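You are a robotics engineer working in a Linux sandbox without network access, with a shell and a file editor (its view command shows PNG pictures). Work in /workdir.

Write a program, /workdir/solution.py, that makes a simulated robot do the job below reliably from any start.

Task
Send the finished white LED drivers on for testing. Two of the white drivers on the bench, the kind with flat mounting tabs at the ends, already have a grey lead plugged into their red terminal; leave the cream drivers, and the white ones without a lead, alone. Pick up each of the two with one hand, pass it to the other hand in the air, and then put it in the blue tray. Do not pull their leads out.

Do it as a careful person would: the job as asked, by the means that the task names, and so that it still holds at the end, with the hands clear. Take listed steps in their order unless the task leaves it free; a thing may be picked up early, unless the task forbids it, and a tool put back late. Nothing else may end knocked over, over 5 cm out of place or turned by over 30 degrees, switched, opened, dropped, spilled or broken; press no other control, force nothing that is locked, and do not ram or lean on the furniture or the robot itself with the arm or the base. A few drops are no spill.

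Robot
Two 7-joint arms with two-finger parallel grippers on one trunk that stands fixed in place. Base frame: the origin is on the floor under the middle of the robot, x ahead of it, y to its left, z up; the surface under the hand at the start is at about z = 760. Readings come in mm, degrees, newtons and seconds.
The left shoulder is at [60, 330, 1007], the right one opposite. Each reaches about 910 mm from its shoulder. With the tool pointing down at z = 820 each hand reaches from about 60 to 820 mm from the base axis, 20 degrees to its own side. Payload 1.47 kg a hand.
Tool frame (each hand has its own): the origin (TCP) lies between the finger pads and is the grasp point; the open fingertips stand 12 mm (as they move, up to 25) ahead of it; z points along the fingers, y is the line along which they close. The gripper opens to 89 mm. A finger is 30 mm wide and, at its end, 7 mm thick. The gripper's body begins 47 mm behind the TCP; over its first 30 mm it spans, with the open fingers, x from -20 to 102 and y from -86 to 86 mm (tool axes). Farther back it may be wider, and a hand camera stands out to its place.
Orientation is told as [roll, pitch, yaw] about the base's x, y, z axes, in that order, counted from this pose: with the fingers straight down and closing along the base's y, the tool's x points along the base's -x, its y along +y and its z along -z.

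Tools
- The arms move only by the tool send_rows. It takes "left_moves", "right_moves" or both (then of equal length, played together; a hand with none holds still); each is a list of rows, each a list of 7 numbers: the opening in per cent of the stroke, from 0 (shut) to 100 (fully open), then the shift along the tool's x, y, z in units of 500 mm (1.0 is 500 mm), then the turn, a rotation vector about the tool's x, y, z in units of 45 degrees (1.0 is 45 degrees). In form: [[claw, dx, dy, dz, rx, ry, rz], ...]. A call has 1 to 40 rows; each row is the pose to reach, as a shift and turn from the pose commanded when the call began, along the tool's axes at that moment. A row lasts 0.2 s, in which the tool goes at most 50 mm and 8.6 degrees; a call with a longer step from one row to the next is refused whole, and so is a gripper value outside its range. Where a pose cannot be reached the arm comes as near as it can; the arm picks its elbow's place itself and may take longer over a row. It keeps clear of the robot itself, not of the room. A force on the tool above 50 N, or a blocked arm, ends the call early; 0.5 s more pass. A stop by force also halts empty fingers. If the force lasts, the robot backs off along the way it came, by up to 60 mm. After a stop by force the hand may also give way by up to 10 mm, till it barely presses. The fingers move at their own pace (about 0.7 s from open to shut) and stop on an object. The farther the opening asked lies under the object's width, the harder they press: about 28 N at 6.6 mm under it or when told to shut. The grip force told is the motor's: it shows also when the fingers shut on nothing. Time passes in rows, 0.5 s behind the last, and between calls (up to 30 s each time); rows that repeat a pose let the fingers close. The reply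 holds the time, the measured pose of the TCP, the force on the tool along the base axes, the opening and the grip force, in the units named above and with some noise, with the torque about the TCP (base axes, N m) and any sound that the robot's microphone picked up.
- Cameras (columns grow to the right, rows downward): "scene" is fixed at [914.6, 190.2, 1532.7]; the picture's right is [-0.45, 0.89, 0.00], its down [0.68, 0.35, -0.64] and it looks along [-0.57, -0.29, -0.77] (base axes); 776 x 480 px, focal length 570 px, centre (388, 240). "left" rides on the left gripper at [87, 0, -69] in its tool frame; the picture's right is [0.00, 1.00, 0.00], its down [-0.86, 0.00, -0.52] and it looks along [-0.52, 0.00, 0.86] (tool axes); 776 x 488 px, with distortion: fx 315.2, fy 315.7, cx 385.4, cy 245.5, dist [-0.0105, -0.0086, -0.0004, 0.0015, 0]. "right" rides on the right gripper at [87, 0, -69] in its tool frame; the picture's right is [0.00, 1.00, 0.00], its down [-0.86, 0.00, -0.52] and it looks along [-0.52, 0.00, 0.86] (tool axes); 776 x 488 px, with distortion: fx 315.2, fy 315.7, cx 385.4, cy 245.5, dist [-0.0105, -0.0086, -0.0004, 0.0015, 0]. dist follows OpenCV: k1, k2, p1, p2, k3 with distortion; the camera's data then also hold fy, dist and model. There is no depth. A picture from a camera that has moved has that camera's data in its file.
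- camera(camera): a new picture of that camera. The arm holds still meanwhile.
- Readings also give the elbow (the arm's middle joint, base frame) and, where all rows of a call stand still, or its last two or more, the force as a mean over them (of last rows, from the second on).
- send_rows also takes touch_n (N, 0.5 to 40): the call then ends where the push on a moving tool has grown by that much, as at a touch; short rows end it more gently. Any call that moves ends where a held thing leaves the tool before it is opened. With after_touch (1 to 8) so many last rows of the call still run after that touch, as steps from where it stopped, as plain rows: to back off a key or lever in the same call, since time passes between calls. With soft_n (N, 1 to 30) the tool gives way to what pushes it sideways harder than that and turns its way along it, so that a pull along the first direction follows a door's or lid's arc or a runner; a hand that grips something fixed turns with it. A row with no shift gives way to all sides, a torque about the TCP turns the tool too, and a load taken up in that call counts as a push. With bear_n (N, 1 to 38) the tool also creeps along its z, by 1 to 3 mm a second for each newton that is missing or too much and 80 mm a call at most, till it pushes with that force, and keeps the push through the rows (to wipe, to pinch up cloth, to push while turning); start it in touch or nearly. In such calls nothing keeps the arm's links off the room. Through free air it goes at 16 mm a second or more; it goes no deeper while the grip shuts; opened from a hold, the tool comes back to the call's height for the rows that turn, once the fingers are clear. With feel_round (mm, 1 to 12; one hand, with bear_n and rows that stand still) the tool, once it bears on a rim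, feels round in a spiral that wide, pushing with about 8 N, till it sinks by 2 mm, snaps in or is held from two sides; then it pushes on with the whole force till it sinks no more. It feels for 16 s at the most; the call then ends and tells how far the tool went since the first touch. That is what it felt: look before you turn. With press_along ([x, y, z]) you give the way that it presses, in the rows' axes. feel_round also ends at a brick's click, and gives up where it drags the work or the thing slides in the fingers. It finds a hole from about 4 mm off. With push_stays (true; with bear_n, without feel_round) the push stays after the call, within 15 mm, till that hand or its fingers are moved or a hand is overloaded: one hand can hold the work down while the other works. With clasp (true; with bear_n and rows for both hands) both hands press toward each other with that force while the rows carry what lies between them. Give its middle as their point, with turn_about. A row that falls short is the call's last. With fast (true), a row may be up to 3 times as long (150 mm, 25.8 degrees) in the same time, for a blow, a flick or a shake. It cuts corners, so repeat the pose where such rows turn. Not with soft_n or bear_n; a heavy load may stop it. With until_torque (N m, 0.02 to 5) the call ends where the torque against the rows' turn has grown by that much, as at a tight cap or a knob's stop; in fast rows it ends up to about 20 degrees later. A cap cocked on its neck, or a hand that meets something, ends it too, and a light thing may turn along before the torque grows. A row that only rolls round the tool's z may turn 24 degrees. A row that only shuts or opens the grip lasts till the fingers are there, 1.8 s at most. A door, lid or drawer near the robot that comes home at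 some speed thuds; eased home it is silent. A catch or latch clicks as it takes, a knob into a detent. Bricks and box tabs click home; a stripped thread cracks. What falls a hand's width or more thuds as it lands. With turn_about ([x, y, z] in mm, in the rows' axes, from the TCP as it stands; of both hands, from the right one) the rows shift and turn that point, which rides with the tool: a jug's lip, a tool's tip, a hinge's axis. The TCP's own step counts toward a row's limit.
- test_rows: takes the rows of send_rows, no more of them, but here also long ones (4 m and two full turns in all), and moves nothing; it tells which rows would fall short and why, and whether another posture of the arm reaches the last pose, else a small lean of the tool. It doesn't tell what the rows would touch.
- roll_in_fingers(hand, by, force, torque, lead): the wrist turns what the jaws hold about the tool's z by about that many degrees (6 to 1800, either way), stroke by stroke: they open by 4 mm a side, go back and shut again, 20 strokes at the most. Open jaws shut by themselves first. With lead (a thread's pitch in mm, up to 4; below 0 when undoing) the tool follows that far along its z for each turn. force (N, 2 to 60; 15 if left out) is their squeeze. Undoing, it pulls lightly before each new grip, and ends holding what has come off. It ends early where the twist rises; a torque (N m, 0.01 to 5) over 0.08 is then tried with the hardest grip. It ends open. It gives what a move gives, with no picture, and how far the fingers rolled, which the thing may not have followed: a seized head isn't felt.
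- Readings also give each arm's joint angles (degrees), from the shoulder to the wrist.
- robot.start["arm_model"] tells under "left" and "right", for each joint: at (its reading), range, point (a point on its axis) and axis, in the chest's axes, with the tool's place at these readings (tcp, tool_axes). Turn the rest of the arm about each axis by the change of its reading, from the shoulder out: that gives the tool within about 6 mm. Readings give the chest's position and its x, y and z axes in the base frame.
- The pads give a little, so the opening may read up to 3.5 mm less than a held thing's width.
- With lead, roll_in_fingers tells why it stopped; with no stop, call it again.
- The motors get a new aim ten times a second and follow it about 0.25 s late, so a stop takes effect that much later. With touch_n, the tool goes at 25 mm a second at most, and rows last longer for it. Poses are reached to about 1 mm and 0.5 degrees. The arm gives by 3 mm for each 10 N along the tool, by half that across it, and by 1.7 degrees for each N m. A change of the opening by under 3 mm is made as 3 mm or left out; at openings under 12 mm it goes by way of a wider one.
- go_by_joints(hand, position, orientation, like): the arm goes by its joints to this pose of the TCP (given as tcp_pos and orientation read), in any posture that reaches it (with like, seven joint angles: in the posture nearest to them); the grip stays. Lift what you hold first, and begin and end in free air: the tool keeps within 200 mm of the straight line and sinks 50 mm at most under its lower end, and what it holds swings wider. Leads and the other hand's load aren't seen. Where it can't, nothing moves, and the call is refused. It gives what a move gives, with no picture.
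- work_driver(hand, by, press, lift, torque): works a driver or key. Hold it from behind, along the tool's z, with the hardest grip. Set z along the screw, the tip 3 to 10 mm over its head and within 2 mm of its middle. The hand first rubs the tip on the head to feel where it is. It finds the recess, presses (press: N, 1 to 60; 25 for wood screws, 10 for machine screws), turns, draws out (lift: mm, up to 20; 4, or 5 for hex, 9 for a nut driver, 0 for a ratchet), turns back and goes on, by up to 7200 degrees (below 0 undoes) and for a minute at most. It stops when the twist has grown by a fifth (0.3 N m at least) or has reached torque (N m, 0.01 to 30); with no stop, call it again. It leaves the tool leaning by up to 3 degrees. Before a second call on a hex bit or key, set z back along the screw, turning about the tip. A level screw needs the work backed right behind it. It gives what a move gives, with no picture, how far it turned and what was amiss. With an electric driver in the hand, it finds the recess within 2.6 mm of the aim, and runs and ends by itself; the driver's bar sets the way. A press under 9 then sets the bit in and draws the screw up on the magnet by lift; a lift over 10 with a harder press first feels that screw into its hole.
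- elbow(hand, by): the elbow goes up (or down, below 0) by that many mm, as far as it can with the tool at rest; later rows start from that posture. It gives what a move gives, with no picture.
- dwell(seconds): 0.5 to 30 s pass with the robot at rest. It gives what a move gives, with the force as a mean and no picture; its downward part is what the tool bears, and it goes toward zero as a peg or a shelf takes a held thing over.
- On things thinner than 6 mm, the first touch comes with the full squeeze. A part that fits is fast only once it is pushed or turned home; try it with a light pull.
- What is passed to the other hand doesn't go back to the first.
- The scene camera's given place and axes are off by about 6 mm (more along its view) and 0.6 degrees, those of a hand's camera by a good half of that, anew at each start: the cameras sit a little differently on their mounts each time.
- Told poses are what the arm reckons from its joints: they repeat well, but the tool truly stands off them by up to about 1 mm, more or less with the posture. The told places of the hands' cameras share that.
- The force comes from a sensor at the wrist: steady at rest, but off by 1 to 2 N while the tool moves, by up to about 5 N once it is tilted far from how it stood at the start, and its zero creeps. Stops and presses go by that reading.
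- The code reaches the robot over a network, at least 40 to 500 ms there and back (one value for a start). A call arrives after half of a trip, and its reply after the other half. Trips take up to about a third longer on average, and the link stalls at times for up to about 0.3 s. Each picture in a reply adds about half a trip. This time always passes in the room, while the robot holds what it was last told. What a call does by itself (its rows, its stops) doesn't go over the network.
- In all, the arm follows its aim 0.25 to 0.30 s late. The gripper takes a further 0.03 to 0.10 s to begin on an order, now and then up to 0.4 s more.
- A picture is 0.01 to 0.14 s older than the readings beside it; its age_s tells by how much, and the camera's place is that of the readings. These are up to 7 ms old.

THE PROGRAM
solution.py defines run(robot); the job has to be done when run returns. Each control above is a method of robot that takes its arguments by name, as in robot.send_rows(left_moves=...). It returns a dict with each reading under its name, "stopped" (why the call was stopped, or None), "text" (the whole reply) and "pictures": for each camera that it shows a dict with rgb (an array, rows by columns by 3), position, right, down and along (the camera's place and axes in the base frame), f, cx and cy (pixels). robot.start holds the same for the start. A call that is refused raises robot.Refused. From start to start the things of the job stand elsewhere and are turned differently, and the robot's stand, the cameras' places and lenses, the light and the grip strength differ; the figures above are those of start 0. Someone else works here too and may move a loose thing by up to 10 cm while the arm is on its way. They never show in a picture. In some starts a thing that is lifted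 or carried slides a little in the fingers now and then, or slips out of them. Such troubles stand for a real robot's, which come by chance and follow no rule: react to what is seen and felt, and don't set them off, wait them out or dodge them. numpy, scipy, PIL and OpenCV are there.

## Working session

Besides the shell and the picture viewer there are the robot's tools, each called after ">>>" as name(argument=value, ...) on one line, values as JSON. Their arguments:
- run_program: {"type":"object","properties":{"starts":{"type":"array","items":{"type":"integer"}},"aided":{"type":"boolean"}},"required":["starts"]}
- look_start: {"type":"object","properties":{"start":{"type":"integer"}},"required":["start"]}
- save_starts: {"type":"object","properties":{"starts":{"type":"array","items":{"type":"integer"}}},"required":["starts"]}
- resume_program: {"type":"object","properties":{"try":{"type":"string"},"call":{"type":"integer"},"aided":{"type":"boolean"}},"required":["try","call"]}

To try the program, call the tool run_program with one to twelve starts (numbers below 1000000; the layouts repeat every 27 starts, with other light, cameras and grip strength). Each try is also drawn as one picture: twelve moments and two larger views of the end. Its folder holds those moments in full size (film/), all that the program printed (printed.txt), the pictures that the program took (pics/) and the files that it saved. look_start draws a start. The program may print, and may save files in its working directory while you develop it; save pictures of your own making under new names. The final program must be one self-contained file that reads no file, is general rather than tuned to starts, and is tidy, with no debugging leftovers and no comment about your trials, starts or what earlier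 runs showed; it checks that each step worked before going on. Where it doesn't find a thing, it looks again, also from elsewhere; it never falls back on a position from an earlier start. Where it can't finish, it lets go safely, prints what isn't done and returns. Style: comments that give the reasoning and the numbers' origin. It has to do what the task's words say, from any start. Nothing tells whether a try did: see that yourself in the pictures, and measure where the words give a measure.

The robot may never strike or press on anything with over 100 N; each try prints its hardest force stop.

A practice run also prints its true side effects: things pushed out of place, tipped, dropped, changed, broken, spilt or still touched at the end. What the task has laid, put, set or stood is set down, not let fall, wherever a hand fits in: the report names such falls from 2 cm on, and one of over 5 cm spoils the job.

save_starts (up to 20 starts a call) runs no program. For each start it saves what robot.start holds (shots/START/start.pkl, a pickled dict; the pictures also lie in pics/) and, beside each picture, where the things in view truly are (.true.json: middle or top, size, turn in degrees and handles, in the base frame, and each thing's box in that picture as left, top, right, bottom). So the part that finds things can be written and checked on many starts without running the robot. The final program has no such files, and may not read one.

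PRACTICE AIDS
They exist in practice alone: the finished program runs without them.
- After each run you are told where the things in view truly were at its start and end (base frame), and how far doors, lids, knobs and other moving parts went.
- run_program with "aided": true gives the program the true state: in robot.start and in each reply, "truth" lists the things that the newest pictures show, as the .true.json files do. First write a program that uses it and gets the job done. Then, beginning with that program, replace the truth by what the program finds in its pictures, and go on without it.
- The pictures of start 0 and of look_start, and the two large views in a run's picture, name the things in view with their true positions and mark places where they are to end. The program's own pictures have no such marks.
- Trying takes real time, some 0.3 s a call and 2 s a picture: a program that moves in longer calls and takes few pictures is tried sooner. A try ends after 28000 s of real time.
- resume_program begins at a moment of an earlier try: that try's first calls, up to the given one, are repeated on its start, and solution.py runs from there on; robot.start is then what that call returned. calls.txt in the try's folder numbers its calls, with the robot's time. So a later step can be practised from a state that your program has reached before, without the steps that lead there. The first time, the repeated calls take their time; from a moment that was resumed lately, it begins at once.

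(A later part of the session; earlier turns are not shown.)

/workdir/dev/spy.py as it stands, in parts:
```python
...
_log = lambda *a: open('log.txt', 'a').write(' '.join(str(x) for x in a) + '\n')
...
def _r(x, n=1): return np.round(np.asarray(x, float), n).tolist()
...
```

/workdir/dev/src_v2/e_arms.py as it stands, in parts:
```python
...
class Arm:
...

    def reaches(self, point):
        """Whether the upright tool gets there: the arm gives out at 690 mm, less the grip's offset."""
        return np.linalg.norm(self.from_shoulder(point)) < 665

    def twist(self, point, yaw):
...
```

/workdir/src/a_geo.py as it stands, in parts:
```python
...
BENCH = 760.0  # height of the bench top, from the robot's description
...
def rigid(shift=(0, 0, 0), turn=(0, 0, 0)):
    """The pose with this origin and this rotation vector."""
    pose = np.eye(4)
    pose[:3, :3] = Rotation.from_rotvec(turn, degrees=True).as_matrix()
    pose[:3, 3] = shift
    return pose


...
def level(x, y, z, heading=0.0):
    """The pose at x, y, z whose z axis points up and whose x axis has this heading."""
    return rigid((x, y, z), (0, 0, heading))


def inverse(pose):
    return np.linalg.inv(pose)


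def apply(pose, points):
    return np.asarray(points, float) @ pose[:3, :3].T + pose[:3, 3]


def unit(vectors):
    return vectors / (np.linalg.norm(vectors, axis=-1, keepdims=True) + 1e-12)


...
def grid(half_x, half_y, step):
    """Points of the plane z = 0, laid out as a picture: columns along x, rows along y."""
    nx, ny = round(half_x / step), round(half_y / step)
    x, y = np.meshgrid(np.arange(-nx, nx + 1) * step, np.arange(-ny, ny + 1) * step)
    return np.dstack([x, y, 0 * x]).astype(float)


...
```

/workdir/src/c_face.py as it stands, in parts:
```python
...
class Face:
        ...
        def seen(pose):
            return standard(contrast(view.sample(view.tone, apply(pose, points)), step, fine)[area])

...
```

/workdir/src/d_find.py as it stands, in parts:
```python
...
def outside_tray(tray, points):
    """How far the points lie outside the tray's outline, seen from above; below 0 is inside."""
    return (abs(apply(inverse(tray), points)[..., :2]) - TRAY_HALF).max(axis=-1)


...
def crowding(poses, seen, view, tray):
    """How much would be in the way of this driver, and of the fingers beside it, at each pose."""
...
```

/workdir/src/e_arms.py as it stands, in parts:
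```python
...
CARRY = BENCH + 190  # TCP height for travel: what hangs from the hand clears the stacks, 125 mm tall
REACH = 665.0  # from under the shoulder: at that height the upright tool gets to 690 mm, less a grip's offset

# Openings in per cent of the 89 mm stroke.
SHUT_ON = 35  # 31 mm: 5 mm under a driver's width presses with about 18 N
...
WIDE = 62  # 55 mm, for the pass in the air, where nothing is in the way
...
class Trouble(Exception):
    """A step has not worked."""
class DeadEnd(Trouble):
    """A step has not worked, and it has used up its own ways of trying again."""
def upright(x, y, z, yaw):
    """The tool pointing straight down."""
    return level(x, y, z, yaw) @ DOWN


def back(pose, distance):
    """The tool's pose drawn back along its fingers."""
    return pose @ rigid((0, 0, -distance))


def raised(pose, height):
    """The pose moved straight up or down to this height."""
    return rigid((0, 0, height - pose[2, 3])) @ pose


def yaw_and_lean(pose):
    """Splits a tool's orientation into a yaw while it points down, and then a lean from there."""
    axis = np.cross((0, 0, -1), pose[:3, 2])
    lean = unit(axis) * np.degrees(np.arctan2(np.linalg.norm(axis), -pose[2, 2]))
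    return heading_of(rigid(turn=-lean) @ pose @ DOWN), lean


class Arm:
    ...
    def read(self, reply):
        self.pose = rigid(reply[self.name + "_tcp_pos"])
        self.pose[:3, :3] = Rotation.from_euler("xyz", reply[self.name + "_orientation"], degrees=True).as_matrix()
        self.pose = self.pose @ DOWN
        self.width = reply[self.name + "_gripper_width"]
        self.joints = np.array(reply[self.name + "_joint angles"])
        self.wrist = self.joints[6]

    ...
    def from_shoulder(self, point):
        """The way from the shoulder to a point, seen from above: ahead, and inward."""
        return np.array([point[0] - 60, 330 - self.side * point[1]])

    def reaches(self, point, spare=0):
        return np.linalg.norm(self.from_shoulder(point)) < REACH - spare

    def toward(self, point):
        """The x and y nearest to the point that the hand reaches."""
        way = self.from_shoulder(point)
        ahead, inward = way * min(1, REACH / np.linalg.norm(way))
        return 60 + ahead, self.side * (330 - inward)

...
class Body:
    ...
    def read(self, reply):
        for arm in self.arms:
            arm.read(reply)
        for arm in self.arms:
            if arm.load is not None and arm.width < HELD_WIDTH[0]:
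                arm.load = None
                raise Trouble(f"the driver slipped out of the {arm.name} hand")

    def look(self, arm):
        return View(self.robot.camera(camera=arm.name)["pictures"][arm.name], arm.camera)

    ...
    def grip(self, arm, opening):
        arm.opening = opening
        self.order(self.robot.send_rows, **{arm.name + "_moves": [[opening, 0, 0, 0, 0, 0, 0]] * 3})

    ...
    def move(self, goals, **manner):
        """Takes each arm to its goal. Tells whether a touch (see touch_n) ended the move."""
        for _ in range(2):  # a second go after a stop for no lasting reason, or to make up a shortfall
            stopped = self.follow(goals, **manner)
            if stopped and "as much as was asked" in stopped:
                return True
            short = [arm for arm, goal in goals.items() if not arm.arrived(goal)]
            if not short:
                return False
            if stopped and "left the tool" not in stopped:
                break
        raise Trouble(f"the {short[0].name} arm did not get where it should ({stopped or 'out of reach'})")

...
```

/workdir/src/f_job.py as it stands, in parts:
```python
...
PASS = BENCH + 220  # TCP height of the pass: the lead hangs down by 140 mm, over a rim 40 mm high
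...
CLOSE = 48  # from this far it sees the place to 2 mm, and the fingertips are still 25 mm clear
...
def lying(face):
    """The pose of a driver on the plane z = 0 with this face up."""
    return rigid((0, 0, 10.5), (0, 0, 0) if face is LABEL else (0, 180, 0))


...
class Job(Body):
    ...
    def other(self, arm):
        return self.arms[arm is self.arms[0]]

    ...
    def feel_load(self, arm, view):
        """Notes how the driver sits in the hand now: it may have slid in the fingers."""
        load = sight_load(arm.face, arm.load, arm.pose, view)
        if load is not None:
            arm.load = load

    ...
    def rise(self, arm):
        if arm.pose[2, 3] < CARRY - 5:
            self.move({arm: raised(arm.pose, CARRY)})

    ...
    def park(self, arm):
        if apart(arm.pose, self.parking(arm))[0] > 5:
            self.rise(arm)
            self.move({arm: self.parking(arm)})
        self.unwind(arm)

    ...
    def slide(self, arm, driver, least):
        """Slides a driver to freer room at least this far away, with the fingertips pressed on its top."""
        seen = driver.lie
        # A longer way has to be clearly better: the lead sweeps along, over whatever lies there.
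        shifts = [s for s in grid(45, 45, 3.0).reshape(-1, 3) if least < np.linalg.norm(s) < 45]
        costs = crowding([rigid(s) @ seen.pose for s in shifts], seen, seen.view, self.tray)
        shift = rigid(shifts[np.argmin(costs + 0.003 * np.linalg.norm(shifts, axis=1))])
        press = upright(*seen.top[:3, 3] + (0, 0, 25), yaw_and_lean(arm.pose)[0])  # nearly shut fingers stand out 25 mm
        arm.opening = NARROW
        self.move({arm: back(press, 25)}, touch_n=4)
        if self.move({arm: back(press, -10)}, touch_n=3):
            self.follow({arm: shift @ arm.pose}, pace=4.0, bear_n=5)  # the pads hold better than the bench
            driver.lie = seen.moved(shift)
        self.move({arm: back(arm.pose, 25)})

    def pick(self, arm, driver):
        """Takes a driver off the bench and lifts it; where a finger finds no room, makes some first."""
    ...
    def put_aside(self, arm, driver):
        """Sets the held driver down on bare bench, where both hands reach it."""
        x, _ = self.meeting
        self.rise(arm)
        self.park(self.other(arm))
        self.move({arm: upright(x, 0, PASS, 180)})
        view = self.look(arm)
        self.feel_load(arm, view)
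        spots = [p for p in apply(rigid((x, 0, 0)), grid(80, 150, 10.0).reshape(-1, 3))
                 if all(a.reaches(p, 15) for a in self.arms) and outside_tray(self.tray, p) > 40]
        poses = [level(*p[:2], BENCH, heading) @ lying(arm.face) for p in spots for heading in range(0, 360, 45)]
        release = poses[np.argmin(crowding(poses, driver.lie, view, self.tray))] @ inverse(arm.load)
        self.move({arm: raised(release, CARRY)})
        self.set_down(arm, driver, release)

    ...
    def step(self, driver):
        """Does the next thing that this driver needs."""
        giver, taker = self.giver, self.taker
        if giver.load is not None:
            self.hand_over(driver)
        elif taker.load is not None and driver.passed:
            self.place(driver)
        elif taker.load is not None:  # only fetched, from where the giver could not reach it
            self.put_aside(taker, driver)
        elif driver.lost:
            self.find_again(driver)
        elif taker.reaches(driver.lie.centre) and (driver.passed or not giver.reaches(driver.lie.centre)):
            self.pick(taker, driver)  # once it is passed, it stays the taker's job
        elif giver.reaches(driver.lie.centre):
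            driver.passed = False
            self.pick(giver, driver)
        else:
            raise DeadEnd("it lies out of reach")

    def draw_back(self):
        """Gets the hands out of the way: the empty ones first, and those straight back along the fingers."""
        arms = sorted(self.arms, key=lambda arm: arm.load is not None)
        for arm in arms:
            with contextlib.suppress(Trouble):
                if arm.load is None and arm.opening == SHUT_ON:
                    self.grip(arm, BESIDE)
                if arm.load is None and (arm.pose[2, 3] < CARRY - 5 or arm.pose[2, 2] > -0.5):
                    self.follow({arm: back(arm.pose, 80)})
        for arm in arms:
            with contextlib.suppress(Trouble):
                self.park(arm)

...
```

```bash
cd /workdir; python3 - <<'EOF'
p='src/e_arms.py'; s=open(p).read()
s=s.replace('''less a grip's offset
''','''less a grip's offset
STRETCH = 115.0  # this much farther it gets to the bench with the tool leaning outward by 20 degrees
''',1)
s=s.replace('''    def reaches(self, point, spare=0):
        return np.linalg.norm(self.from_shoulder(point)) < REACH - spare
''','''    def beyond(self, point):
        """How far a point lies beyond the reach of the upright tool; below 0 is within."""
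        return np.linalg.norm(self.from_shoulder(point)) - REACH

    def leaned(self, goal):
        """The goal, leaned outward about the middle of a held driver as far as it takes to get there.

        From the arm's model: the wrist lies 247 mm behind the TCP and 76 mm nearer the shoulder, and
        the straight arm holds it 649 mm from there, of which 14 are kept in hand.
        """
        shoulder, pivot = np.array([60, self.side * 330, 1007]), rigid(apply(goal, (0, 0, 14)))
        axis = unit(np.cross(goal[:3, 3] - shoulder, (0, 0, 1)))
        for angle in range(31):
            pose = pivot @ rigid(turn=angle * axis) @ inverse(pivot) @ goal
            wrist = pose[:3, 3] - 247 * pose[:3, 2] - 76 * unit(np.cross(axis, pose[:3, 2]))
            if np.linalg.norm(wrist - shoulder) < 635:
                break
        return pose
''',1)
s=s.replace('''ended the move."""
        for _ in range(2):''','''ended the move."""
        goals = {arm: arm.leaned(goal) for arm, goal in goals.items()}
        for _ in range(2):''',1)
open(p,'w').write(s)
p='src/f_job.py'; s=open(p).read()
s=s.replace('''                self.rise(arm)
                self.move({arm: raised(goal, max(CARRY, goal[2, 3]))})
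''','''                self.rise(arm)  # past the upright reach stand the cartons, so that part of the way is felt
                self.move({arm: upright(*arm.toward(goal[:2, 3]), max(CARRY, goal[2, 3]), yaw_and_lean(goal)[0])})
''',1)
s=s.replace('''        costs = crowding([rigid(s) @ seen.pose for s in shifts], seen, seen.view, self.tray)
''','''        costs = crowding([rigid(s) @ seen.pose for s in shifts], seen, seen.view, self.tray)
        costs += [0.01 * max(0, arm.beyond(seen.centre + s)) for s in shifts]  # an upright grip is surer
''',1)
s=s.replace("if all(a.reaches(p, 15) for a in self.arms)","if all(a.beyond(p) < -15 for a in self.arms)",1)
a=s.index("        elif taker.reaches(driver.lie.centre)"); b=s.index("    def draw_back")
s=s[:a]+'''        else:
            arm = self.picker(driver)
            driver.passed = driver.passed and arm is taker
            self.pick(arm, driver)

    def picker(self, driver):
        """The arm for picking a driver up: the giver, and once it is passed the taker, if that can reach it."""
        for limit in (0, STRETCH / 2, STRETCH):  # the less the tool has to lean, the better
            for arm in (self.taker, self.giver) if driver.passed else (self.giver, self.taker):
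                if arm.beyond(driver.lie.centre) < limit:
                    return arm
        raise DeadEnd("it lies out of reach")

'''+s[b:]
open(p,'w').write(s)
EOF
grep -n 'reaches(' src/*.py dev/sab.py; ./build.sh dev/spy.py
python3 - <<'EOF'
import cv2,numpy as np
ims=[cv2.imread(f'/workdir/runs/028_start102/pics/{n}.png') for n in ('079_left','088_left','097_right','100_right')]
cv2.imwrite('/workdir/dev/t.jpg',np.vstack([np.hstack(ims[:2]),np.hstack(ims[2:])]))
EOF
```

```text
1258 solution.py
```

>>> resume_program(try="028_start102", call=48, aided=true)

```text
start 102: the program ran to its end; ended at 235 s after 76 calls; force stops 0; side effects: none; picture: runs/029_start102/film.png
truly, at the start (base frame, mm): wired flanged led driver middle [555.0, 177.0, 770.0], turned -137.0 degrees; tray wired top [567.0, -272.0, 763.0], turned -20.0 degrees; wired flanged led driver middle [632.0, 272.0, 770.0], turned 147.0 degrees; lead plug middle [501.0, 101.0, 764.0], turned to -0.7 degrees (shut 0.0, open 75.0); terminal release button middle [543.0, 203.0, 775.0], slid to -0.0 (shut 0.0, open 2.0); output lead middle [552.0, 216.0, 772.0], turned -137.0 degrees; lead plug middle [562.0, 136.0, 769.0], turned to -1.4 degrees (shut 0.0, open 75.0); lead cable middle [548.0, 124.0, 762.0], turned to -0.6 degrees (shut 0.0, open 75.0); lead plug middle [553.0, 114.0, 766.0], turned to -0.2 degrees (shut 0.0, open 75.0); lead plug middle [582.0, 105.0, 768.0], turned to -0.5 degrees (shut 0.0, open 75.0); output lead middle [586.0, 138.0, 762.0], turned -68.0 degrees; lead cable middle [572.0, 245.0, 772.0], turned to 1.6 degrees (shut 0.0, open 75.0); lead plug middle [592.0, 194.0, 764.0], turned to -0.9 degrees (shut 0.0, open 75.0);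 lead cable middle [599.0, 140.0, 765.0], turned to -0.2 degrees (shut 0.0, open 75.0); lead plug middle [599.0, 126.0, 764.0], turned to 0.0 degrees (shut 0.0, open 75.0); lead cable middle [611.0, 155.0, 767.0], turned to -1.2 degrees (shut 0.0, open 75.0)
truly, at the end (base frame, mm): wired flanged led driver middle [524.0, -262.0, 774.0], turned 161.0 degrees; tray wired top [567.0, -272.0, 763.0], turned -20.0 degrees; wired flanged led driver middle [613.0, -272.0, 774.0], turned -20.0 degrees; output lead middle [537.0, -298.0, 773.0], turned 161.0 degrees; lead cable middle [567.0, -316.0, 771.0], turned to -4.0 degrees (shut 0.0, open 75.0); flanged led driver middle [655.0, 352.0, 833.0], turned 27.0 degrees; flanged led driver middle [684.0, 385.0, 874.0], turned 30.0 degrees; TO TEST tray middle [567.0, -272.0, 780.0], turned -20.0 degrees; flanged led driver middle [653.0, 355.0, 812.0], turned 28.0 degrees; lead plug middle [612.0, -344.0, 771.0], turned to -1.8 degrees (shut 0.0, open 75.0); lead plug middle [519.0, -204.0, 773.0], turned to -1.3 degrees (shut 0.0, open 75.0); lead cable middle [569.0, -224.0, 774.0], turned to -3.4 degrees (shut 0.0, open 75.0); flanged led driver middle [720.0, 400.0, 874.0], turned 30.0 degrees; output lead middle [600.0, -235.0, 775.0], turned -20.0 degrees; terminal release button middle [614.0, -244.0, 770.0], slid to -0.0 (shut 0.0, open 2.0); lead plug middle [592.0, 194.0, 764.0], turned to 0.0 degrees (shut 0.0, open 75.0)
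truly, parts that move: lead plug turns from 0 (shut) to 75 (open) degrees: -0.7 at the start, -0.7 to -0.6 on the way, -0.6 at the end; terminal release button slides from 0 (shut) to 2 (open) mm: -0 at the start, -0 to -0 on the way, -0 at the end; lead plug turns from 0 (shut) to 75 (open) degrees: -1.4 at the start, -1.4 to -1.4 on the way, -1.4 at the end; lead cable turns from 0 (shut) to 75 (open) degrees: -0.6 at the start, -0.7 to -0.6 on the way, -0.6 at the end; lead plug turns from 0 (shut) to 75 (open) degrees: -0.2 at the start, -0.2 to -0.2 on the way, -0.2 at the end; lead plug turns from 0 (shut) to 75 (open) degrees: -0.5 at the start, -0.5 to -0.5 on the way, -0.5 at the end; lead cable turns from 0 (shut) to 75 (open) degrees: 1.6 at the start, 1.5 to 1.6 on the way, 1.5 at the end; lead plug turns from 0 (shut) to 75 (open) degrees: -0.9 at the start, -0.9 to 0.1 on the way, 0 at the end
Both drivers lie in the tray.
```

```bash
cd /workdir; grep -A1 -E ' pick' runs/029_start102/log.txt | grep -v '^--' | cut -c1-150 | head -30; ls runs/029_start102/film
```

```text
#12 t=118.1 send pick>park r[457,-304.2,990.6][-0,0,-99] w88.9 F[0,0,-0] J[-20,-15,22,128,6,66,-82] 
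#13 t=121.1 send pick>park r[399.8,-400.3,1000.2][-0,-0,180] w88.9 F[0,0,-0] J[-37,-27,21,135,10,70,-21] 
#14 t=124.3 send pick>hover l[670,65.1,948.6][0,0,94] w43.9 F[0,0,0] J[18,43,9,58,-6,79,-59] 
#15 t=128.8 send pick>hover l[739.5,35.4,894.8][-9,5,94] w43.9 F[-0,0,0] J[19,56,8,46,-7,67,-59] 
#16 pic 08_l pick>hover>look_again
     seen LABEL [740.1, 24.3, 771.1] hd 93 tilt 2 m 0.91 lead 0.18 err [-0.9, 1.3, 1.1]
#17 t=132.3 send pick>take l[738.8,35.8,833.8][-7,4,93] w43.9 F[0,0,0] J[19,60,8,48,-8,63,-60] 
#18 pic 09_l pick>take
     seen LABEL [739.7, 24.4, 770.9] hd 93 tilt 4 m 0.87 lead 0.11 err [-1.3, 1.4, 0.9]
#19 t=134.2 send pick>take l[737.9,36.3,814.3][-7,4,93] w43.9 F[0,0,0] J[19,61,8,50,-8,60,-60] 
#20 t=136.2 send pick>take l[737.9,37,787.4][-7,3,93] w43.9 F[1,0,1] J[20,64,7,48,-8,60,-60] ose now lies on the row's line, as far along as the tool 
#21 t=137.2 send pick>take l[737.8,37.1,788.2][-7,3,93] w43.9 F[0,-0,0] J[20,64,7,48,-8,60,-60] 
#22 t=139.1 send pick>take>grip l[737.9,36.8,789.3][-7,3,93] w36.7 F[0,0,2] J[20,64,7,48,-8,60,-60] 
#23 t=141.0 send pick>rise l[736.9,37,949.2][-11,5,93] w36.7 F[0,0,0] J[19,52,9,46,-8,70,-60] 
#24 t=144.2 send hand_over l[594.7,0,978.5][-0,0,180] w36.7 F[0,-0,-0] J[33,32,-3,70,1,76,30] r[595,-310,980.4][0,-0,180] w54.7 F[0,0,-0] J[-28,14,34,
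#45 t=177.4 send pick>park r[400.3,-399.2,999.9][-0,0,-180] w44.6 F[0,0,-0] J[-40,-28,24,135,12,70,-22] 
#46 t=181.6 send pick>hover l[637.5,282.2,950.2][0,0,58] w44.6 F[0,0,0] J[-8,22,15,90,-6,67,-113] 
#47 t=184.5 send pick>hover l[637.8,282.8,894.5][0,0,58] w44.6 F[-0,0,0] J[-8,25,15,96,-7,59,-112] 
#48 pic 14_l pick>hover>look_again
     seen LABEL [631.4, 273.4, 771.8] hd 58 tilt 3 m 0.91 lead 0.2 err [-0.6, 1.4, 1.8]
#49 t=188.2 send pick>take l[636.9,282,833.4][-0,-0,57] w44.6 F[0,0,0] J[-7,29,14,100,-9,50,-111] 
#50 pic 15_l pick>take
     seen LABEL [631.2, 274.2, 770.0] hd 58 tilt 1 m 0.85 lead 0.25 err [-0.8, 2.2, -0.0]
#51 t=190.0 send pick>take l[637.7,283.2,815.1][0,0,58] w44.6 F[-0,0,0] J[-7,32,14,100,-9,49,-111] 
#52 t=192.0 send pick>take l[636,283.4,784.5][-0,0,58] w44.6 F[0,0,0] J[-7,34,13,101,-10,44,-110] 
#53 t=193.9 send pick>take>grip l[636.8,283.3,785.8][-0,0,58] w35.6 F[-0,-0,3] J[-7,34,13,101,-10,45,-110] 
#54 t=195.7 send pick>rise l[636.8,283.7,949.9][-0,0,58] w35.6 F[-0,0,-1] J[-9,22,16,91,-6,66,-113] 
#55 t=199.9 send hand_over l[594.9,-0.4,978.3][0,-0,180] w35.6 F[0,0,-0] J[27,32,6,69,-3,77,33] r[594.9,-309.7,980.1][-0,0,-180] w54.7 F[0,0,-0] J[-34
00_0s.png
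01_25s.png
02_46s.png
03_59s.png
04_75s.png
05_86s.png
06_118s.png
07_136s.png
08_161s.png
09_182s.png
10_214s.png
11_235s.png
```

View /workdir/runs/029_start102/film.png

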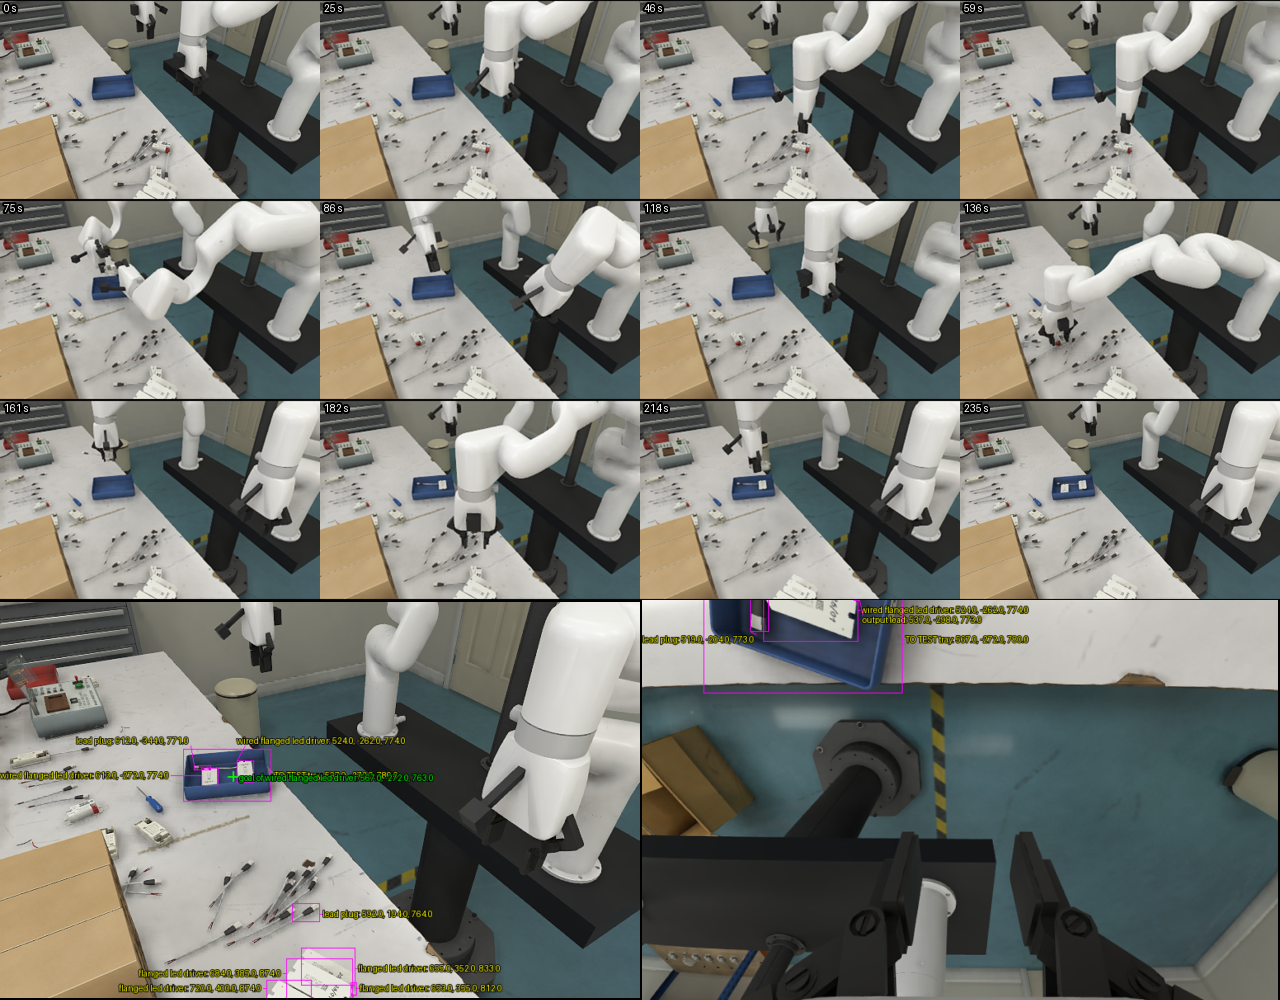

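```bash
cd /workdir; python3 - <<'EOF'
p='src/f_job.py'; s=open(p).read()
a=s.index("        else:\n            arm = self.picker"); b=s.index("    def draw_back")
s=s[:a]+'''        elif taker.reaches(driver.lie.centre) and (driver.passed or not giver.reaches(driver.lie.centre)):
            self.pick(taker, driver)  # once it is passed, it stays the taker's job
        elif giver.reaches(driver.lie.centre):
            driver.passed = False
            self.pick(giver, driver)
        else:
            raise DeadEnd("it lies out of reach")

'''+s[b:]
open(p,'w').write(s)
p='src/e_arms.py'; s=open(p).read()
s=s.replace('''    def leaned(self''','''    def reaches(self, point):
        return self.beyond(point) < STRETCH

    def leaned(self''',1)
open(p,'w').write(s)
EOF
cat > dev/far.py <<'EOF'

# lays each driver far out once with each hand
_step = Job.step
FAR = dict(done=set())
def _far(self, driver):
    arm = next((a for a in self.arms if a.load is not None), None)
    key = (self.drivers.index(driver), arm and arm.name)
    if arm is None or key in FAR['done'] or (arm is self.taker and not driver.passed): return _step(self, driver)
    FAR['done'].add(key)
    rng = FAR.setdefault('rng', np.random.default_rng([3, int(abs(self.tray[1, 3]))]))
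    D = rng.uniform(55, 105); x = self.meeting[0]
    self.park(self.other(arm))
    yc = -arm.side * 110
    self.move({arm: upright(x, yc * 0.5, PASS, 180)})
    view = self.look(arm); self.feel_load(arm, view)
    spots = [p for p in apply(rigid((x + 30, yc, 0)), grid(130, 170, 8.0).reshape(-1, 3)) if abs(arm.beyond(p) - D) < 8 and outside_tray(self.tray, p) > 50]
    h0 = rng.uniform(0, 360)
    poses = [level(*p[:2], BENCH, h) @ lying(arm.face) for p in spots for h in (h0, h0 + 30, h0 + 180)]
    if not poses: return
    release = poses[np.argmin(crowding(poses, driver.lie, view, self.tray))] @ inverse(arm.load)
    _log('SABOTAGE far', arm.name, round(D), _r(release[:3, 3], 0), round(yaw_and_lean(release)[0]))
    self.move({arm: raised(release, CARRY)})
    self.move({arm: raised(release, release[2, 3] + 40)})
    self.move({arm: raised(release, release[2, 3] - 5)}, touch_n=2.5)
    arm.load = None; self.grip(arm, WIDE); self.move({arm: back(arm.pose, CLOSE)})
    raise Trouble('laid far out')
Job.step = _far
EOF
./build.sh dev/spy.py dev/far.py
```

```text
1283 solution.py
```

>>> run_program(starts=[1,4,8,13], aided=true)

```text
start 1: the program ran to its end; ended at 678 s after 301 calls; force stops 0; side effects: none; picture: runs/030_start1/film.png
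truly, at the start (base frame, mm): wired flanged led driver middle [555.0, 127.0, 770.0], turned -137.0 degrees; tray wired top [566.0, -143.0, 763.0], turned -94.0 degrees; wired flanged led driver middle [632.0, 222.0, 770.0], turned 147.0 degrees; flanged led driver middle [655.0, 302.0, 833.0], turned 27.0 degrees; flanged led driver middle [684.0, 335.0, 874.0], turned 30.0 degrees; lead cable middle [572.0, 195.0, 772.0], turned to 1.6 degrees (shut 0.0, open 75.0); flanged led driver middle [653.0, 305.0, 812.0], turned 28.0 degrees; output lead middle [552.0, 166.0, 772.0], turned -137.0 degrees; flanged led driver middle [683.0, 337.0, 853.0], turned 30.0 degrees; terminal release button middle [543.0, 153.0, 775.0], slid to -0.0 (shut 0.0, open 2.0); lead plug middle [601.0, 238.0, 766.0], turned to 0.4 degrees (shut 0.0, open 75.0); flanged led driver middle [683.0, 336.0, 833.0], turned 30.0 degrees; flanged led driver middle [654.0, 303.0, 791.0], turned 28.0 degrees; flanged led driver middle [720.0, 350.0, 874.0], turned 30.0 degrees; flanged led driver middle [682.0, 338.0, 812.0], turned 31.0 degrees; terminal release button middle [654.0, 240.0, 775.0], slid to -0.0 (shut 0.0, open 2.0)
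truly, at the end (base frame, mm): wired flanged led driver middle [557.0, -187.0, 774.0], turned -95.0 degrees; tray wired top [567.0, -143.0, 763.0], turned -94.0 degrees; wired flanged led driver middle [587.0, -100.0, 774.0], turned 87.0 degrees; flanged led driver middle [684.0, 335.0, 874.0], turned 31.0 degrees; flanged led driver middle [655.0, 304.0, 833.0], turned 25.0 degrees; flanged led driver middle [653.0, 305.0, 812.0], turned 28.0 degrees; terminal release button middle [531.0, -176.0, 779.0], slid to -0.0 (shut 0.0, open 2.0); flanged led driver middle [720.0, 350.0, 874.0], turned 30.0 degrees; output lead middle [529.0, -160.0, 776.0], turned -95.0 degrees; lead plug middle [614.0, -212.0, 769.0], turned to -0.0 degrees (shut 0.0, open 75.0); lead cable middle [525.0, -125.0, 776.0], turned to 1.4 degrees (shut 0.0, open 75.0); TO TEST tray middle [567.0, -143.0, 780.0], turned -94.0 degrees; lead cable middle [615.0, -159.0, 774.0], turned to 1.2 degrees (shut 0.0, open 75.0); lead plug middle [592.0, 144.0, 764.0], turned to 0.1 degrees (shut 0.0, open 75.0); lead plug middle [559.0, 95.0, 766.0], turned to -1.0 degrees (shut 0.0, open 75.0); lead plug middle [517.0, -73.0, 770.0], turned to 0.7 degrees (shut 0.0, open 75.0)
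truly, parts that move: lead cable turns from 0 (shut) to 75 (open) degrees: 1.6 at the start, -9.9 to 22.2 on the way, -3.3 at the end; terminal release button slides from 0 (shut) to 2 (open) mm: -0 at the start, -0 to -0 on the way, -0 at the end; lead plug turns from 0 (shut) to 75 (open) degrees: 0.4 at the start, -1.6 to 10.1 on the way, -1.6 at the end; lead cable turns from 0 (shut) to 75 (open) degrees: 1.6 at the start, 1.6 to 1.6 on the way, 1.6 at the end; lead plug turns from 0 (shut) to 75 (open) degrees: 0.4 at the start, 0.4 to 0.4 on the way, 0.4 at the end; lead plug turns from 0 (shut) to 75 (open) degrees: -0.9 at the start, -0.9 to 0.1 on the way, 0.1 at the end; lead plug turns from 0 (shut) to 75 (open) degrees: -1.4 at the start, -1.4 to -1.4 on the way, -1.4 at the end; lead cable turns from 0 (shut) to 75 (open) degrees: -1.2 at the start, -1.2 to -1.2 on the way, -1.2 at the end
Setback: laid far out.
Setback: laid far out.
Setback: the driver slipped out of the right hand.
Setback: laid far out.
Setback: the driver slipped out of the left hand.
Setback: the driver slipped out of the right hand.
Both drivers lie in the tray.

start 4: the program ran to its end; ended at 860 s after 319 calls; force stops 1, the hardest at 50 N; side effects: wired flanged on the floor; fitted lead on the floor; lead was pushed out of place; picture: runs/030_start4/film.png
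truly, at the start (base frame, mm): wired flanged led driver middle [505.0, 127.0, 770.0], turned -137.0 degrees; tray wired top [514.0, -341.0, 763.0], turned -99.0 degrees; wired flanged led driver middle [582.0, 222.0, 770.0], turned 147.0 degrees; terminal release button middle [493.0, 153.0, 775.0], slid to -0.0 (shut 0.0, open 2.0); output lead middle [502.0, 166.0, 772.0], turned -137.0 degrees; lead cable middle [522.0, 195.0, 772.0], turned to 1.6 degrees (shut 0.0, open 75.0); lead plug middle [512.0, 86.0, 769.0], turned to -1.4 degrees (shut 0.0, open 75.0); lead plug middle [542.0, 144.0, 764.0], turned to -0.9 degrees (shut 0.0, open 75.0); lead cable middle [498.0, 74.0, 762.0], turned to -0.6 degrees (shut 0.0, open 75.0); lead plug middle [451.0, 51.0, 764.0], turned to -0.7 degrees (shut 0.0, open 75.0); lead plug middle [503.0, 64.0, 766.0], turned to -0.2 degrees (shut 0.0, open 75.0); output lead middle [536.0, 88.0, 762.0], turned -68.0 degrees; lead cable middle [561.0, 105.0, 767.0], turned to -1.2 degrees (shut 0.0, open 75.0); lead cable middle [549.0, 90.0, 765.0], turned to -0.2 degrees (shut 0.0, open 75.0); lead plug middle [551.0, 238.0, 766.0], turned to 0.4 degrees (shut 0.0, open 75.0); lead plug middle [532.0, 55.0, 768.0], turned to -0.5 degrees (shut 0.0, open 75.0)
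truly, at the end (base frame, mm): wired flanged led driver middle [516.0, -386.0, 774.0], turned -99.0 degrees; tray wired top [514.0, -341.0, 763.0], turned -99.0 degrees; wired flanged led driver middle [323.0, 118.0, 10.0], turned 130.0 degrees; terminal screwdriver middle [469.0, 489.0, 768.0], turned 60.0 degrees; TO TEST tray middle [514.0, -341.0, 780.0], turned -99.0 degrees; flanged led driver middle [634.0, 335.0, 874.0], turned 30.0 degrees; terminal release button middle [564.0, 458.0, 779.0], slid to -0.0 (shut 0.0, open 2.0); flanged led driver middle [605.0, 302.0, 833.0], turned 27.0 degrees; flanged led driver middle [633.0, 337.0, 853.0], turned 30.0 degrees; led driver middle [566.0, 433.0, 770.0], turned -157.0 degrees; flanged led driver middle [603.0, 305.0, 812.0], turned 28.0 degrees; flanged led driver middle [633.0, 336.0, 833.0], turned 30.0 degrees; flanged led driver middle [670.0, 350.0, 874.0], turned 30.0 degrees; flanged led driver middle [604.0, 303.0, 791.0], turned 28.0 degrees; lead plug middle [582.0, -285.0, 771.0], turned to -1.9 degrees (shut 0.0, open 75.0); flanged led driver middle [605.0, 302.0, 770.0], turned 28.0 degrees
truly, parts that move: terminal release button slides from 0 (shut) to 2 (open) mm: -0 at the start, -0 to -0 on the way, -0 at the end; lead cable turns from 0 (shut) to 75 (open) degrees: 1.6 at the start, 1.5 to 1.6 on the way, 1.5 at the end; lead plug turns from 0 (shut) to 75 (open) degrees: -1.4 at the start, -1.4 to -1.4 on the way, -1.4 at the end; lead plug turns from 0 (shut) to 75 (open) degrees: -0.9 at the start, -0.9 to 0.1 on the way, 0.1 at the end; lead cable turns from 0 (shut) to 75 (open) degrees: -0.6 at the start, -0.6 to -0.6 on the way, -0.6 at the end; lead plug turns from 0 (shut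) to 75 (open) degrees: -0.7 at the start, -0.7 to -0.4 on the way, -0.4 at the end; lead plug turns from 0 (shut) to 75 (open) degrees: -0.2 at the start, -0.2 to -0.2 on the way, -0.2 at the end; lead cable turns from 0 (shut) to 75 (open) degrees: -1.2 at the start, -1.2 to -1.2 on the way, -1.2 at the end
Setback: laid far out.
Setback: the driver slipped out of the left hand.
Setback: the driver slipped out of the right hand.
Setback: the driver slipped out of the right hand.
Setback: laid far out.
Setback: laid far out.
Setback: laid far out.
Setback: the driver slipped out of the right hand.
Setback: it was lost and could not be found again.
Not done: 1 of the two drivers not set down in the tray.

start 8: the program ran to its end; ended at 571 s after 244 calls; force stops 0; side effects: none; picture: runs/030_start8/film.png
truly, at the start (base frame, mm): wired flanged led driver middle [505.0, 77.0, 770.0], turned -137.0 degrees; tray wired top [526.0, -348.0, 763.0], turned -84.0 degrees; wired flanged led driver middle [582.0, 172.0, 770.0], turned 147.0 degrees; terminal release button middle [493.0, 103.0, 775.0], slid to -0.0 (shut 0.0, open 2.0); output lead middle [502.0, 116.0, 772.0], turned -137.0 degrees; lead cable middle [522.0, 145.0, 772.0], turned to 1.6 degrees (shut 0.0, open 75.0); lead plug middle [542.0, 94.0, 764.0], turned to -0.9 degrees (shut 0.0, open 75.0); lead plug middle [512.0, 36.0, 769.0], turned to -1.4 degrees (shut 0.0, open 75.0); lead cable middle [498.0, 24.0, 762.0], turned to -0.6 degrees (shut 0.0, open 75.0); lead plug middle [551.0, 188.0, 766.0], turned to 0.4 degrees (shut 0.0, open 75.0); flanged led driver middle [605.0, 252.0, 833.0], turned 27.0 degrees; lead plug middle [503.0, 14.0, 766.0], turned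 to -0.2 degrees (shut 0.0, open 75.0); lead plug middle [451.0, 1.0, 764.0], turned to -0.7 degrees (shut 0.0, open 75.0); output lead middle [536.0, 38.0, 762.0], turned -68.0 degrees; lead cable middle [561.0, 55.0, 767.0], turned to -1.2 degrees (shut 0.0, open 75.0); lead cable middle [549.0, 40.0, 765.0], turned to -0.2 degrees (shut 0.0, open 75.0)
truly, at the end (base frame, mm): wired flanged led driver middle [519.0, -306.0, 774.0], turned 97.0 degrees; tray wired top [526.0, -348.0, 763.0], turned -84.0 degrees; wired flanged led driver middle [546.0, -391.0, 774.0], turned -83.0 degrees; terminal screwdriver middle [469.0, 439.0, 768.0], turned 60.0 degrees; lead plug middle [484.0, -421.0, 773.0], turned to -1.4 degrees (shut 0.0, open 75.0); lead cable middle [490.0, -369.0, 771.0], turned to -2.7 degrees (shut 0.0, open 75.0); output lead middle [492.0, -334.0, 773.0], turned 97.0 degrees; TO TEST tray middle [526.0, -348.0, 780.0], turned -84.0 degrees; terminal release button middle [564.0, 408.0, 779.0], slid to -0.0 (shut 0.0, open 2.0); led driver middle [566.0, 383.0, 770.0], turned -157.0 degrees; output lead middle [574.0, -363.0, 775.0], turned -83.0 degrees; flanged led driver middle [634.0, 285.0, 874.0], turned 30.0 degrees; lead cable middle [570.0, -330.0, 774.0], turned to -4.3 degrees (shut 0.0, open 75.0); flanged led driver middle [633.0, 287.0, 853.0], turned 30.0 degrees; lead plug middle [456.0, 585.0, 769.0], turned to 0.6 degrees (shut 0.0, open 75.0); flanged led driver middle [605.0, 252.0, 833.0], turned 27.0 degrees
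truly, parts that move: terminal release button slides from 0 (shut) to 2 (open) mm: -0 at the start, -0 to -0 on the way, -0 at the end; lead cable turns from 0 (shut) to 75 (open) degrees: 1.6 at the start, 1.6 to 1.6 on the way, 1.6 at the end; lead plug turns from 0 (shut) to 75 (open) degrees: -0.9 at the start, -0.9 to 0.2 on the way, 0.1 at the end; lead plug turns from 0 (shut) to 75 (open) degrees: -1.4 at the start, -1.4 to -1.4 on the way, -1.4 at the end; lead cable turns from 0 (shut) to 75 (open) degrees: -0.6 at the start, -0.7 to -0.6 on the way, -0.7 at the end; lead plug turns from 0 (shut) to 75 (open) degrees: 0.4 at the start, 0.4 to 0.4 on the way, 0.4 at the end; lead plug turns from 0 (shut) to 75 (open) degrees: -0.2 at the start, -0.2 to -0.2 on the way, -0.2 at the end; lead plug turns from 0 (shut) to 75 (open) degrees: -0.7 at the start, -0.7 to -0.6 on the way, -0.6 at the end
Setback: laid far out.
Setback: laid far out.
Setback: laid far out.
Setback: laid far out.
Both drivers lie in the tray.

start 13: the program ran to its end; ended at 897 s after 372 calls; force stops 0; side effects: lead was pushed out of place; lead was pushed out of place; picture: runs/030_start13/film.png
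truly, at the start (base frame, mm): wired flanged led driver middle [505.0, 127.0, 770.0], turned -137.0 degrees; tray wired top [543.0, -417.0, 763.0], turned -149.0 degrees; wired flanged led driver middle [582.0, 222.0, 770.0], turned 147.0 degrees; lead plug middle [451.0, 51.0, 764.0], turned to -0.7 degrees (shut 0.0, open 75.0); lead plug middle [503.0, 64.0, 766.0], turned to -0.2 degrees (shut 0.0, open 75.0); lead plug middle [512.0, 86.0, 769.0], turned to -1.4 degrees (shut 0.0, open 75.0); lead cable middle [498.0, 74.0, 762.0], turned to -0.6 degrees (shut 0.0, open 75.0); lead plug middle [532.0, 55.0, 768.0], turned to -0.5 degrees (shut 0.0, open 75.0); terminal release button middle [493.0, 153.0, 775.0], slid to -0.0 (shut 0.0, open 2.0); output lead middle [536.0, 88.0, 762.0], turned -68.0 degrees; lead plug middle [549.0, 76.0, 764.0], turned to 0.0 degrees (shut 0.0, open 75.0); lead cable middle [549.0, 90.0, 765.0], turned to -0.2 degrees (shut 0.0, open 75.0); output lead middle [502.0, 166.0, 772.0], turned -137.0 degrees; lead cable middle [561.0, 105.0, 767.0], turned to -1.2 degrees (shut 0.0, open 75.0); lead cable middle [573.0, 88.0, 768.0], turned to -1.0 degrees (shut 0.0, open 75.0); lead plug middle [542.0, 144.0, 764.0], turned to -0.9 degrees (shut 0.0, open 75.0)
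truly, at the end (base frame, mm): wired flanged led driver middle [511.0, -448.0, 774.0], turned -149.0 degrees; tray wired top [543.0, -417.0, 763.0], turned -149.0 degrees; wired flanged led driver middle [591.0, -410.0, 779.0], turned 31.0 degrees; terminal screwdriver middle [469.0, 489.0, 768.0], turned 60.0 degrees; lead plug middle [512.0, -494.0, 790.0], turned to -0.2 degrees (shut 0.0, open 75.0); TO TEST tray middle [543.0, -417.0, 780.0], turned -149.0 degrees; flanged led driver middle [634.0, 335.0, 874.0], turned 30.0 degrees; lead cable middle [557.0, -465.0, 786.0], turned to -5.8 degrees (shut 0.0, open 75.0); flanged led driver middle [633.0, 337.0, 853.0], turned 30.0 degrees; terminal release button middle [564.0, 458.0, 779.0], slid to -0.0 (shut 0.0, open 2.0); led driver middle [566.0, 433.0, 770.0], turned -157.0 degrees; flanged led driver middle [610.0, 292.0, 833.0], turned 38.0 degrees; output lead middle [585.0, -448.0, 783.0], turned 31.0 degrees; terminal release button middle [597.0, -437.0, 787.0], slid to -0.0 (shut 0.0, open 2.0); flanged led driver middle [633.0, 336.0, 833.0], turned 30.0 degrees; flanged led driver middle [605.0, 296.0, 812.0], turned 41.0 degrees
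truly, parts that move: lead plug turns from 0 (shut) to 75 (open) degrees: -0.7 at the start, -0.7 to -0.6 on the way, -0.6 at the end; lead plug turns from 0 (shut) to 75 (open) degrees: -0.2 at the start, -0.5 to -0.2 on the way, -0.5 at the end; lead plug turns from 0 (shut) to 75 (open) degrees: -1.4 at the start, -1.4 to -1.4 on the way, -1.4 at the end; lead cable turns from 0 (shut) to 75 (open) degrees: -0.6 at the start, -0.6 to -0.6 on the way, -0.6 at the end; lead plug turns from 0 (shut) to 75 (open) degrees: -0.5 at the start, -0.5 to -0.5 on the way, -0.5 at the end; terminal release button slides from 0 (shut) to 2 (open) mm: -0 at the start, -0 to -0 on the way, -0 at the end; lead plug turns from 0 (shut) to 75 (open) degrees: 0 at the start, 0 to 0 on the way, 0 at the end; lead cable turns from 0 (shut) to 75 (open) degrees: -0.2 at the start, -0.3 to -0.2 on the way, -0.3 at the end
Setback: the driver slipped out of the left hand.
Setback: the driver slipped out of the left hand.
Setback: laid far out.
Setback: laid far out.
Setback: the driver slipped out of the right hand.
Setback: the driver slipped out of the right hand.
Setback: laid far out.
Setback: the driver slipped out of the right hand.
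Setback: the driver slipped out of the right hand.
Setback: the driver slipped out of the right hand.
Both drivers lie in the tray.
```

```bash
cd /workdir; for s in 1 4 8 13; do echo == $s; python3 dev/ev.py 030_start$s | sed -E 's/ [0-9]+_[lr]:[LP]t[0-9]+m[0-9]+l[0-9]*e[0-9-]+//g' | cut -c1-330; done
```

```text
== 1
08_l:Lt3m91l15e3 #20touch #24slide #25touch #26slide #35gripw35.6 
#38 SABOTAGE far left 58 [708.0, -22.0, 788.0] -51 
#43 Setback: laid far out. #65gripw36.9 #72hand_over #73hand_over 
#78 SABOTAGE far right 103 [544.0, 292.0, 786.0] -129 
#83 Setback: laid far out. #101touch #103gripw36.9 
#104 driver slipped out of the right hand. #122gripw36.9 #129hand_over #130hand_over #140set_down #153gripw35.6 
#156 SABOTAGE far left 63 [692.0, 2.0, 788.0] 179 
#161 Setback: laid far out. #179gripw36.9 
#180 driver slipped out of the left hand. #198gripw36.9 #205hand_over #206hand_over 
#211 SABOTAGE far right 94 [503.0, 302.0, 787.0] -75 
#212 driver slipped out of the right hand. #228touch #232slide #233touch #234slide #243touch #247slide #248touch #249slide #258touch #262slide #263touch #264slide #273touch #275gripw36.9 #282hand_over #283hand_over #294set_down 
#301 Both drivers lie in the tray.
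== 4
08_l:Lt3m9l18e2 #20touch #24slide #25touch #26slide #35gripw36.4 
#38 SABOTAGE far left 57 [620.0, -117.0, 795.0] -108 
#43 Setback: laid far out. #62touch #63gripw36.4 
#65 driver slipped out of the left hand. #84touch #86gripw37.2 #93hand_over #94hand_over 
#96 driver slipped out of the right hand. #113gripw36.8 
#114 driver slipped out of the right hand. #131touch #135slide #136touch #137slide #146gripw36.8 
#149 SABOTAGE far right 99 [509.0, 257.0, 787.0] 65 
#154 Setback: laid far out. #175touch #176gripw36.8 #185set_down #200gripw35.6 
#203 SABOTAGE far left 64 [559.0, -202.0, 795.0] -122 
#208 Setback: laid far out. #226touch #228gripw36.4 #235hand_over #236hand_over 
#240 SABOTAGE far right 69 [447.0, 264.0, 784.0] 15 
#246 Setback: laid far out. #268gripw36.8 
#270 driver slipped out of the right hand. 
#315 Setback: it was lost and could not be found again. 
#319 Not done: 1 of the two drivers not set down in the tray.
== 8
08_l:Lt4m91l2e3 #20touch #24slide #25touch #26slide #35gripw35.7 
#38 SABOTAGE far left 80 [616.0, -156.0, 789.0] -124 
#43 Setback: laid far out. #61touch #63gripw37.1 #70hand_over #71hand_over 
#75 SABOTAGE far right 61 [497.0, 267.0, 787.0] -168 
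#80 Setback: laid far out. #98touch #102slide #103touch #104slide #113gripw36.8 #122set_down #135gripw35.7 
#138 SABOTAGE far left 96 [621.0, -170.0, 788.0] -145 
#143 Setback: laid far out. #162touch #166slide #167touch #168slide #177gripw36.4 #184hand_over #185hand_over 
#189 SABOTAGE far right 99 [537.0, 271.0, 793.0] 161 
#194 Setback: laid far out. #213touch #217slide #218touch #219slide #227touch #229gripw38.1 #238set_down 
#244 Both drivers lie in the tray.
== 13
08_l:Lt3m91l18e2 #21touch #25slide #26touch #27slide #36gripw35.6 
#39 SABOTAGE far left 94 [500.0, -270.0, 792.0] 142 
#40 driver slipped out of the left hand. #58gripw35.6 
#61 driver slipped out of the left hand. #82touch #86slide #87touch #88slide #96touch #97gripw36.0 #104hand_over #105hand_over 
#110 SABOTAGE far right 63 [472.0, 262.0, 789.0] -21 
#116 Setback: laid far out. #137gripw36.9 #146set_down #160gripw35.6 
#163 SABOTAGE far left 60 [529.0, -213.0, 788.0] 176 
#168 Setback: laid far out. #187gripw35.6 #194hand_over #195hand_over 
#197 driver slipped out of the right hand. #213touch #215gripw35.6 
#216 driver slipped out of the right hand. #235touch #239slide #240touch #241slide #249touch #251gripw37.2 
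#254 SABOTAGE far right 89 [487.0, 284.0, 788.0] 136 
#259 Setback: laid far out. #277touch #279gripw37.2 
#280 driver slipped out of the right hand. #298touch #302slide #303touch #304slide #313gripw36.0 
#315 driver slipped out of the right hand. #333touch #335gripw37.2 
#336 driver slipped out of the right hand. #355touch #357gripw37.5 #367set_down 
#372 Both drivers lie in the tray.
```

```bash
cd /workdir; f(){ awk -v a=$2 -v b=$3 '/^#/{n=substr($1,2)+0} n>=a&&n<=b' runs/030_start$1/log.txt | sed -e 's/ J\[[^]]*\]//g' -e 's/ t=[0-9.]* send//' -e 's/ose now lies.*/TOUCH/' -e 's/ng left the tool.*/LEFT/' | grep -v -E 'survey| tray' | cut -c1-125; }; grep -n -i -E '50 N|force' runs/030_start4/log.txt runs/030_start4/calls.txt | cut -c1-260 | head; grep -E '^#' runs/030_start4/log.txt | grep -v -E '\] $|pic |tool got|left the tool' | cut -c1-220; echo; f 4 260 272; echo; f 1 99 104; echo; f 13 272 281
```

```text
#35 t=71.2 send pick>take>grip l[484.9,141,785.4][-0,0,133] w36.4 F[-0,0,2] J[35,16,-10,129,5,33,-26]  after the stop); the commanded pose is now the measured one

#260 pick>hover r[412.7,-75,974.7][0,-0,-79] w44.0 F[1,1,-0] 
#261 pick>hover r[423.5,226.8,949.8][-0,-0,15] w44.0 F[0,1,-0] 
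#262 pick>hover r[448.3,261.8,895.5][2,-2,15] w44.0 F[0,1,0] 
#263 pic 60_r pick>hover>look_again
     seen PLATE [467.5, 269.5, 771.0] hd 15 tilt 2 m 0.89 lead 0.18 err [-0.5, 0.5, 1.0]
#264 pick>take r[446.2,264,833.1][1,-1,16] w44.0 F[0,1,0] 
#265 pic 61_r pick>take
     seen PLATE [468.6, 270.1, 770.9] hd 16 tilt 1 m 0.85 lead 0.04 err [0.6, 1.1, 0.9]
#266 pick>take r[447.9,263.9,815][0,-1,16] w44.0 F[0,1,0] 
#267 pick>take r[447,264.7,785.3][0,-0,16] w44.0 F[0,1,0] 
#268 pick>take>grip r[447.3,264.6,785.8][0,0,16] w36.8 F[0,1,3] 
#269 pick>rise r[446.4,262.9,949.3][4,-4,15] w36.8 F[0,1,-0] 
#270 place>view_tray r[481.9,-58.7,949.4][2,2,-94] w30.8 F[0,1,0] LEFT
PRINT Setback: the driver slipped out of the right hand.
#271 draw_back>grip r[481.9,-58.6,949.4][2,2,-94] w44.8 F[0,1,0] 
#272 draw_back>park r[399.9,-400.2,1000.5][0,0,180] w44.8 F[0,1,0] 

#99 pic 25_r pick>take
     seen PLATE [533.6, 277.3, 770.3] hd -128 tilt 1 m 0.85 lead 0.06 err [-0.4, -0.7, 0.3]
#100 pick>take r[544.1,291.6,814.2][0,20,-128] w45.0 F[0,-0,0] 
#101 pick>take r[544.9,290.3,787.6][0,20,-127] w45.0 F[1,-1,0] TOUCH
#102 pick>take r[544.7,290.7,788.4][0,20,-127] w45.0 F[0,-1,-0] 
#103 pick>take>grip r[544.4,290.8,788.5][0,20,-127] w36.9 F[1,-1,-0] 
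#104 pick>rise r[543.7,289.1,926.4][0,23,-127] w29.4 F[1,-1,-0] LEFT
PRINT Setback: the driver slipped out of the right hand.

#272 pick>hover r[490.4,278.7,894.9][-11,-2,137] w45.0 F[-0,0,-0] 
#273 pic 63_r pick>hover>look_again
     seen LABEL [499.0, 275.5, 771.1] hd 137 tilt 2 m 0.91 lead 0.17 err [-1.0, 1.5, 1.1]
#274 pick>take r[489.8,281.1,832.7][-10,-2,137] w45.0 F[-0,0,-1] 
#275 pic 64_r pick>take
     seen LABEL [498.7, 275.2, 771.2] hd 136 tilt 3 m 0.84 lead 0.23 err [-1.3, 1.2, 1.2]
#276 pick>take r[490.4,282,814.4][-10,-1,136] w45.0 F[0,0,-1] 
#277 pick>take r[489.1,281.4,788.2][-9,-1,137] w45.0 F[-0,0,0] TOUCH
#278 pick>take r[489.4,281,789.3][-9,-1,137] w45.0 F[0,0,-1] 
#279 pick>take>grip r[489.5,281.2,789.8][-9,-1,137] w37.2 F[0,-0,2] 
#280 pick>rise r[487.8,279.6,901.2][-12,-2,137] w31.3 F[0,0,-1] LEFT
PRINT Setback: the driver slipped out of the right hand.
#281 draw_back>grip r[487.7,279.5,900.9][-12,-2,137] w44.0 F[-0,0,-0] 
```

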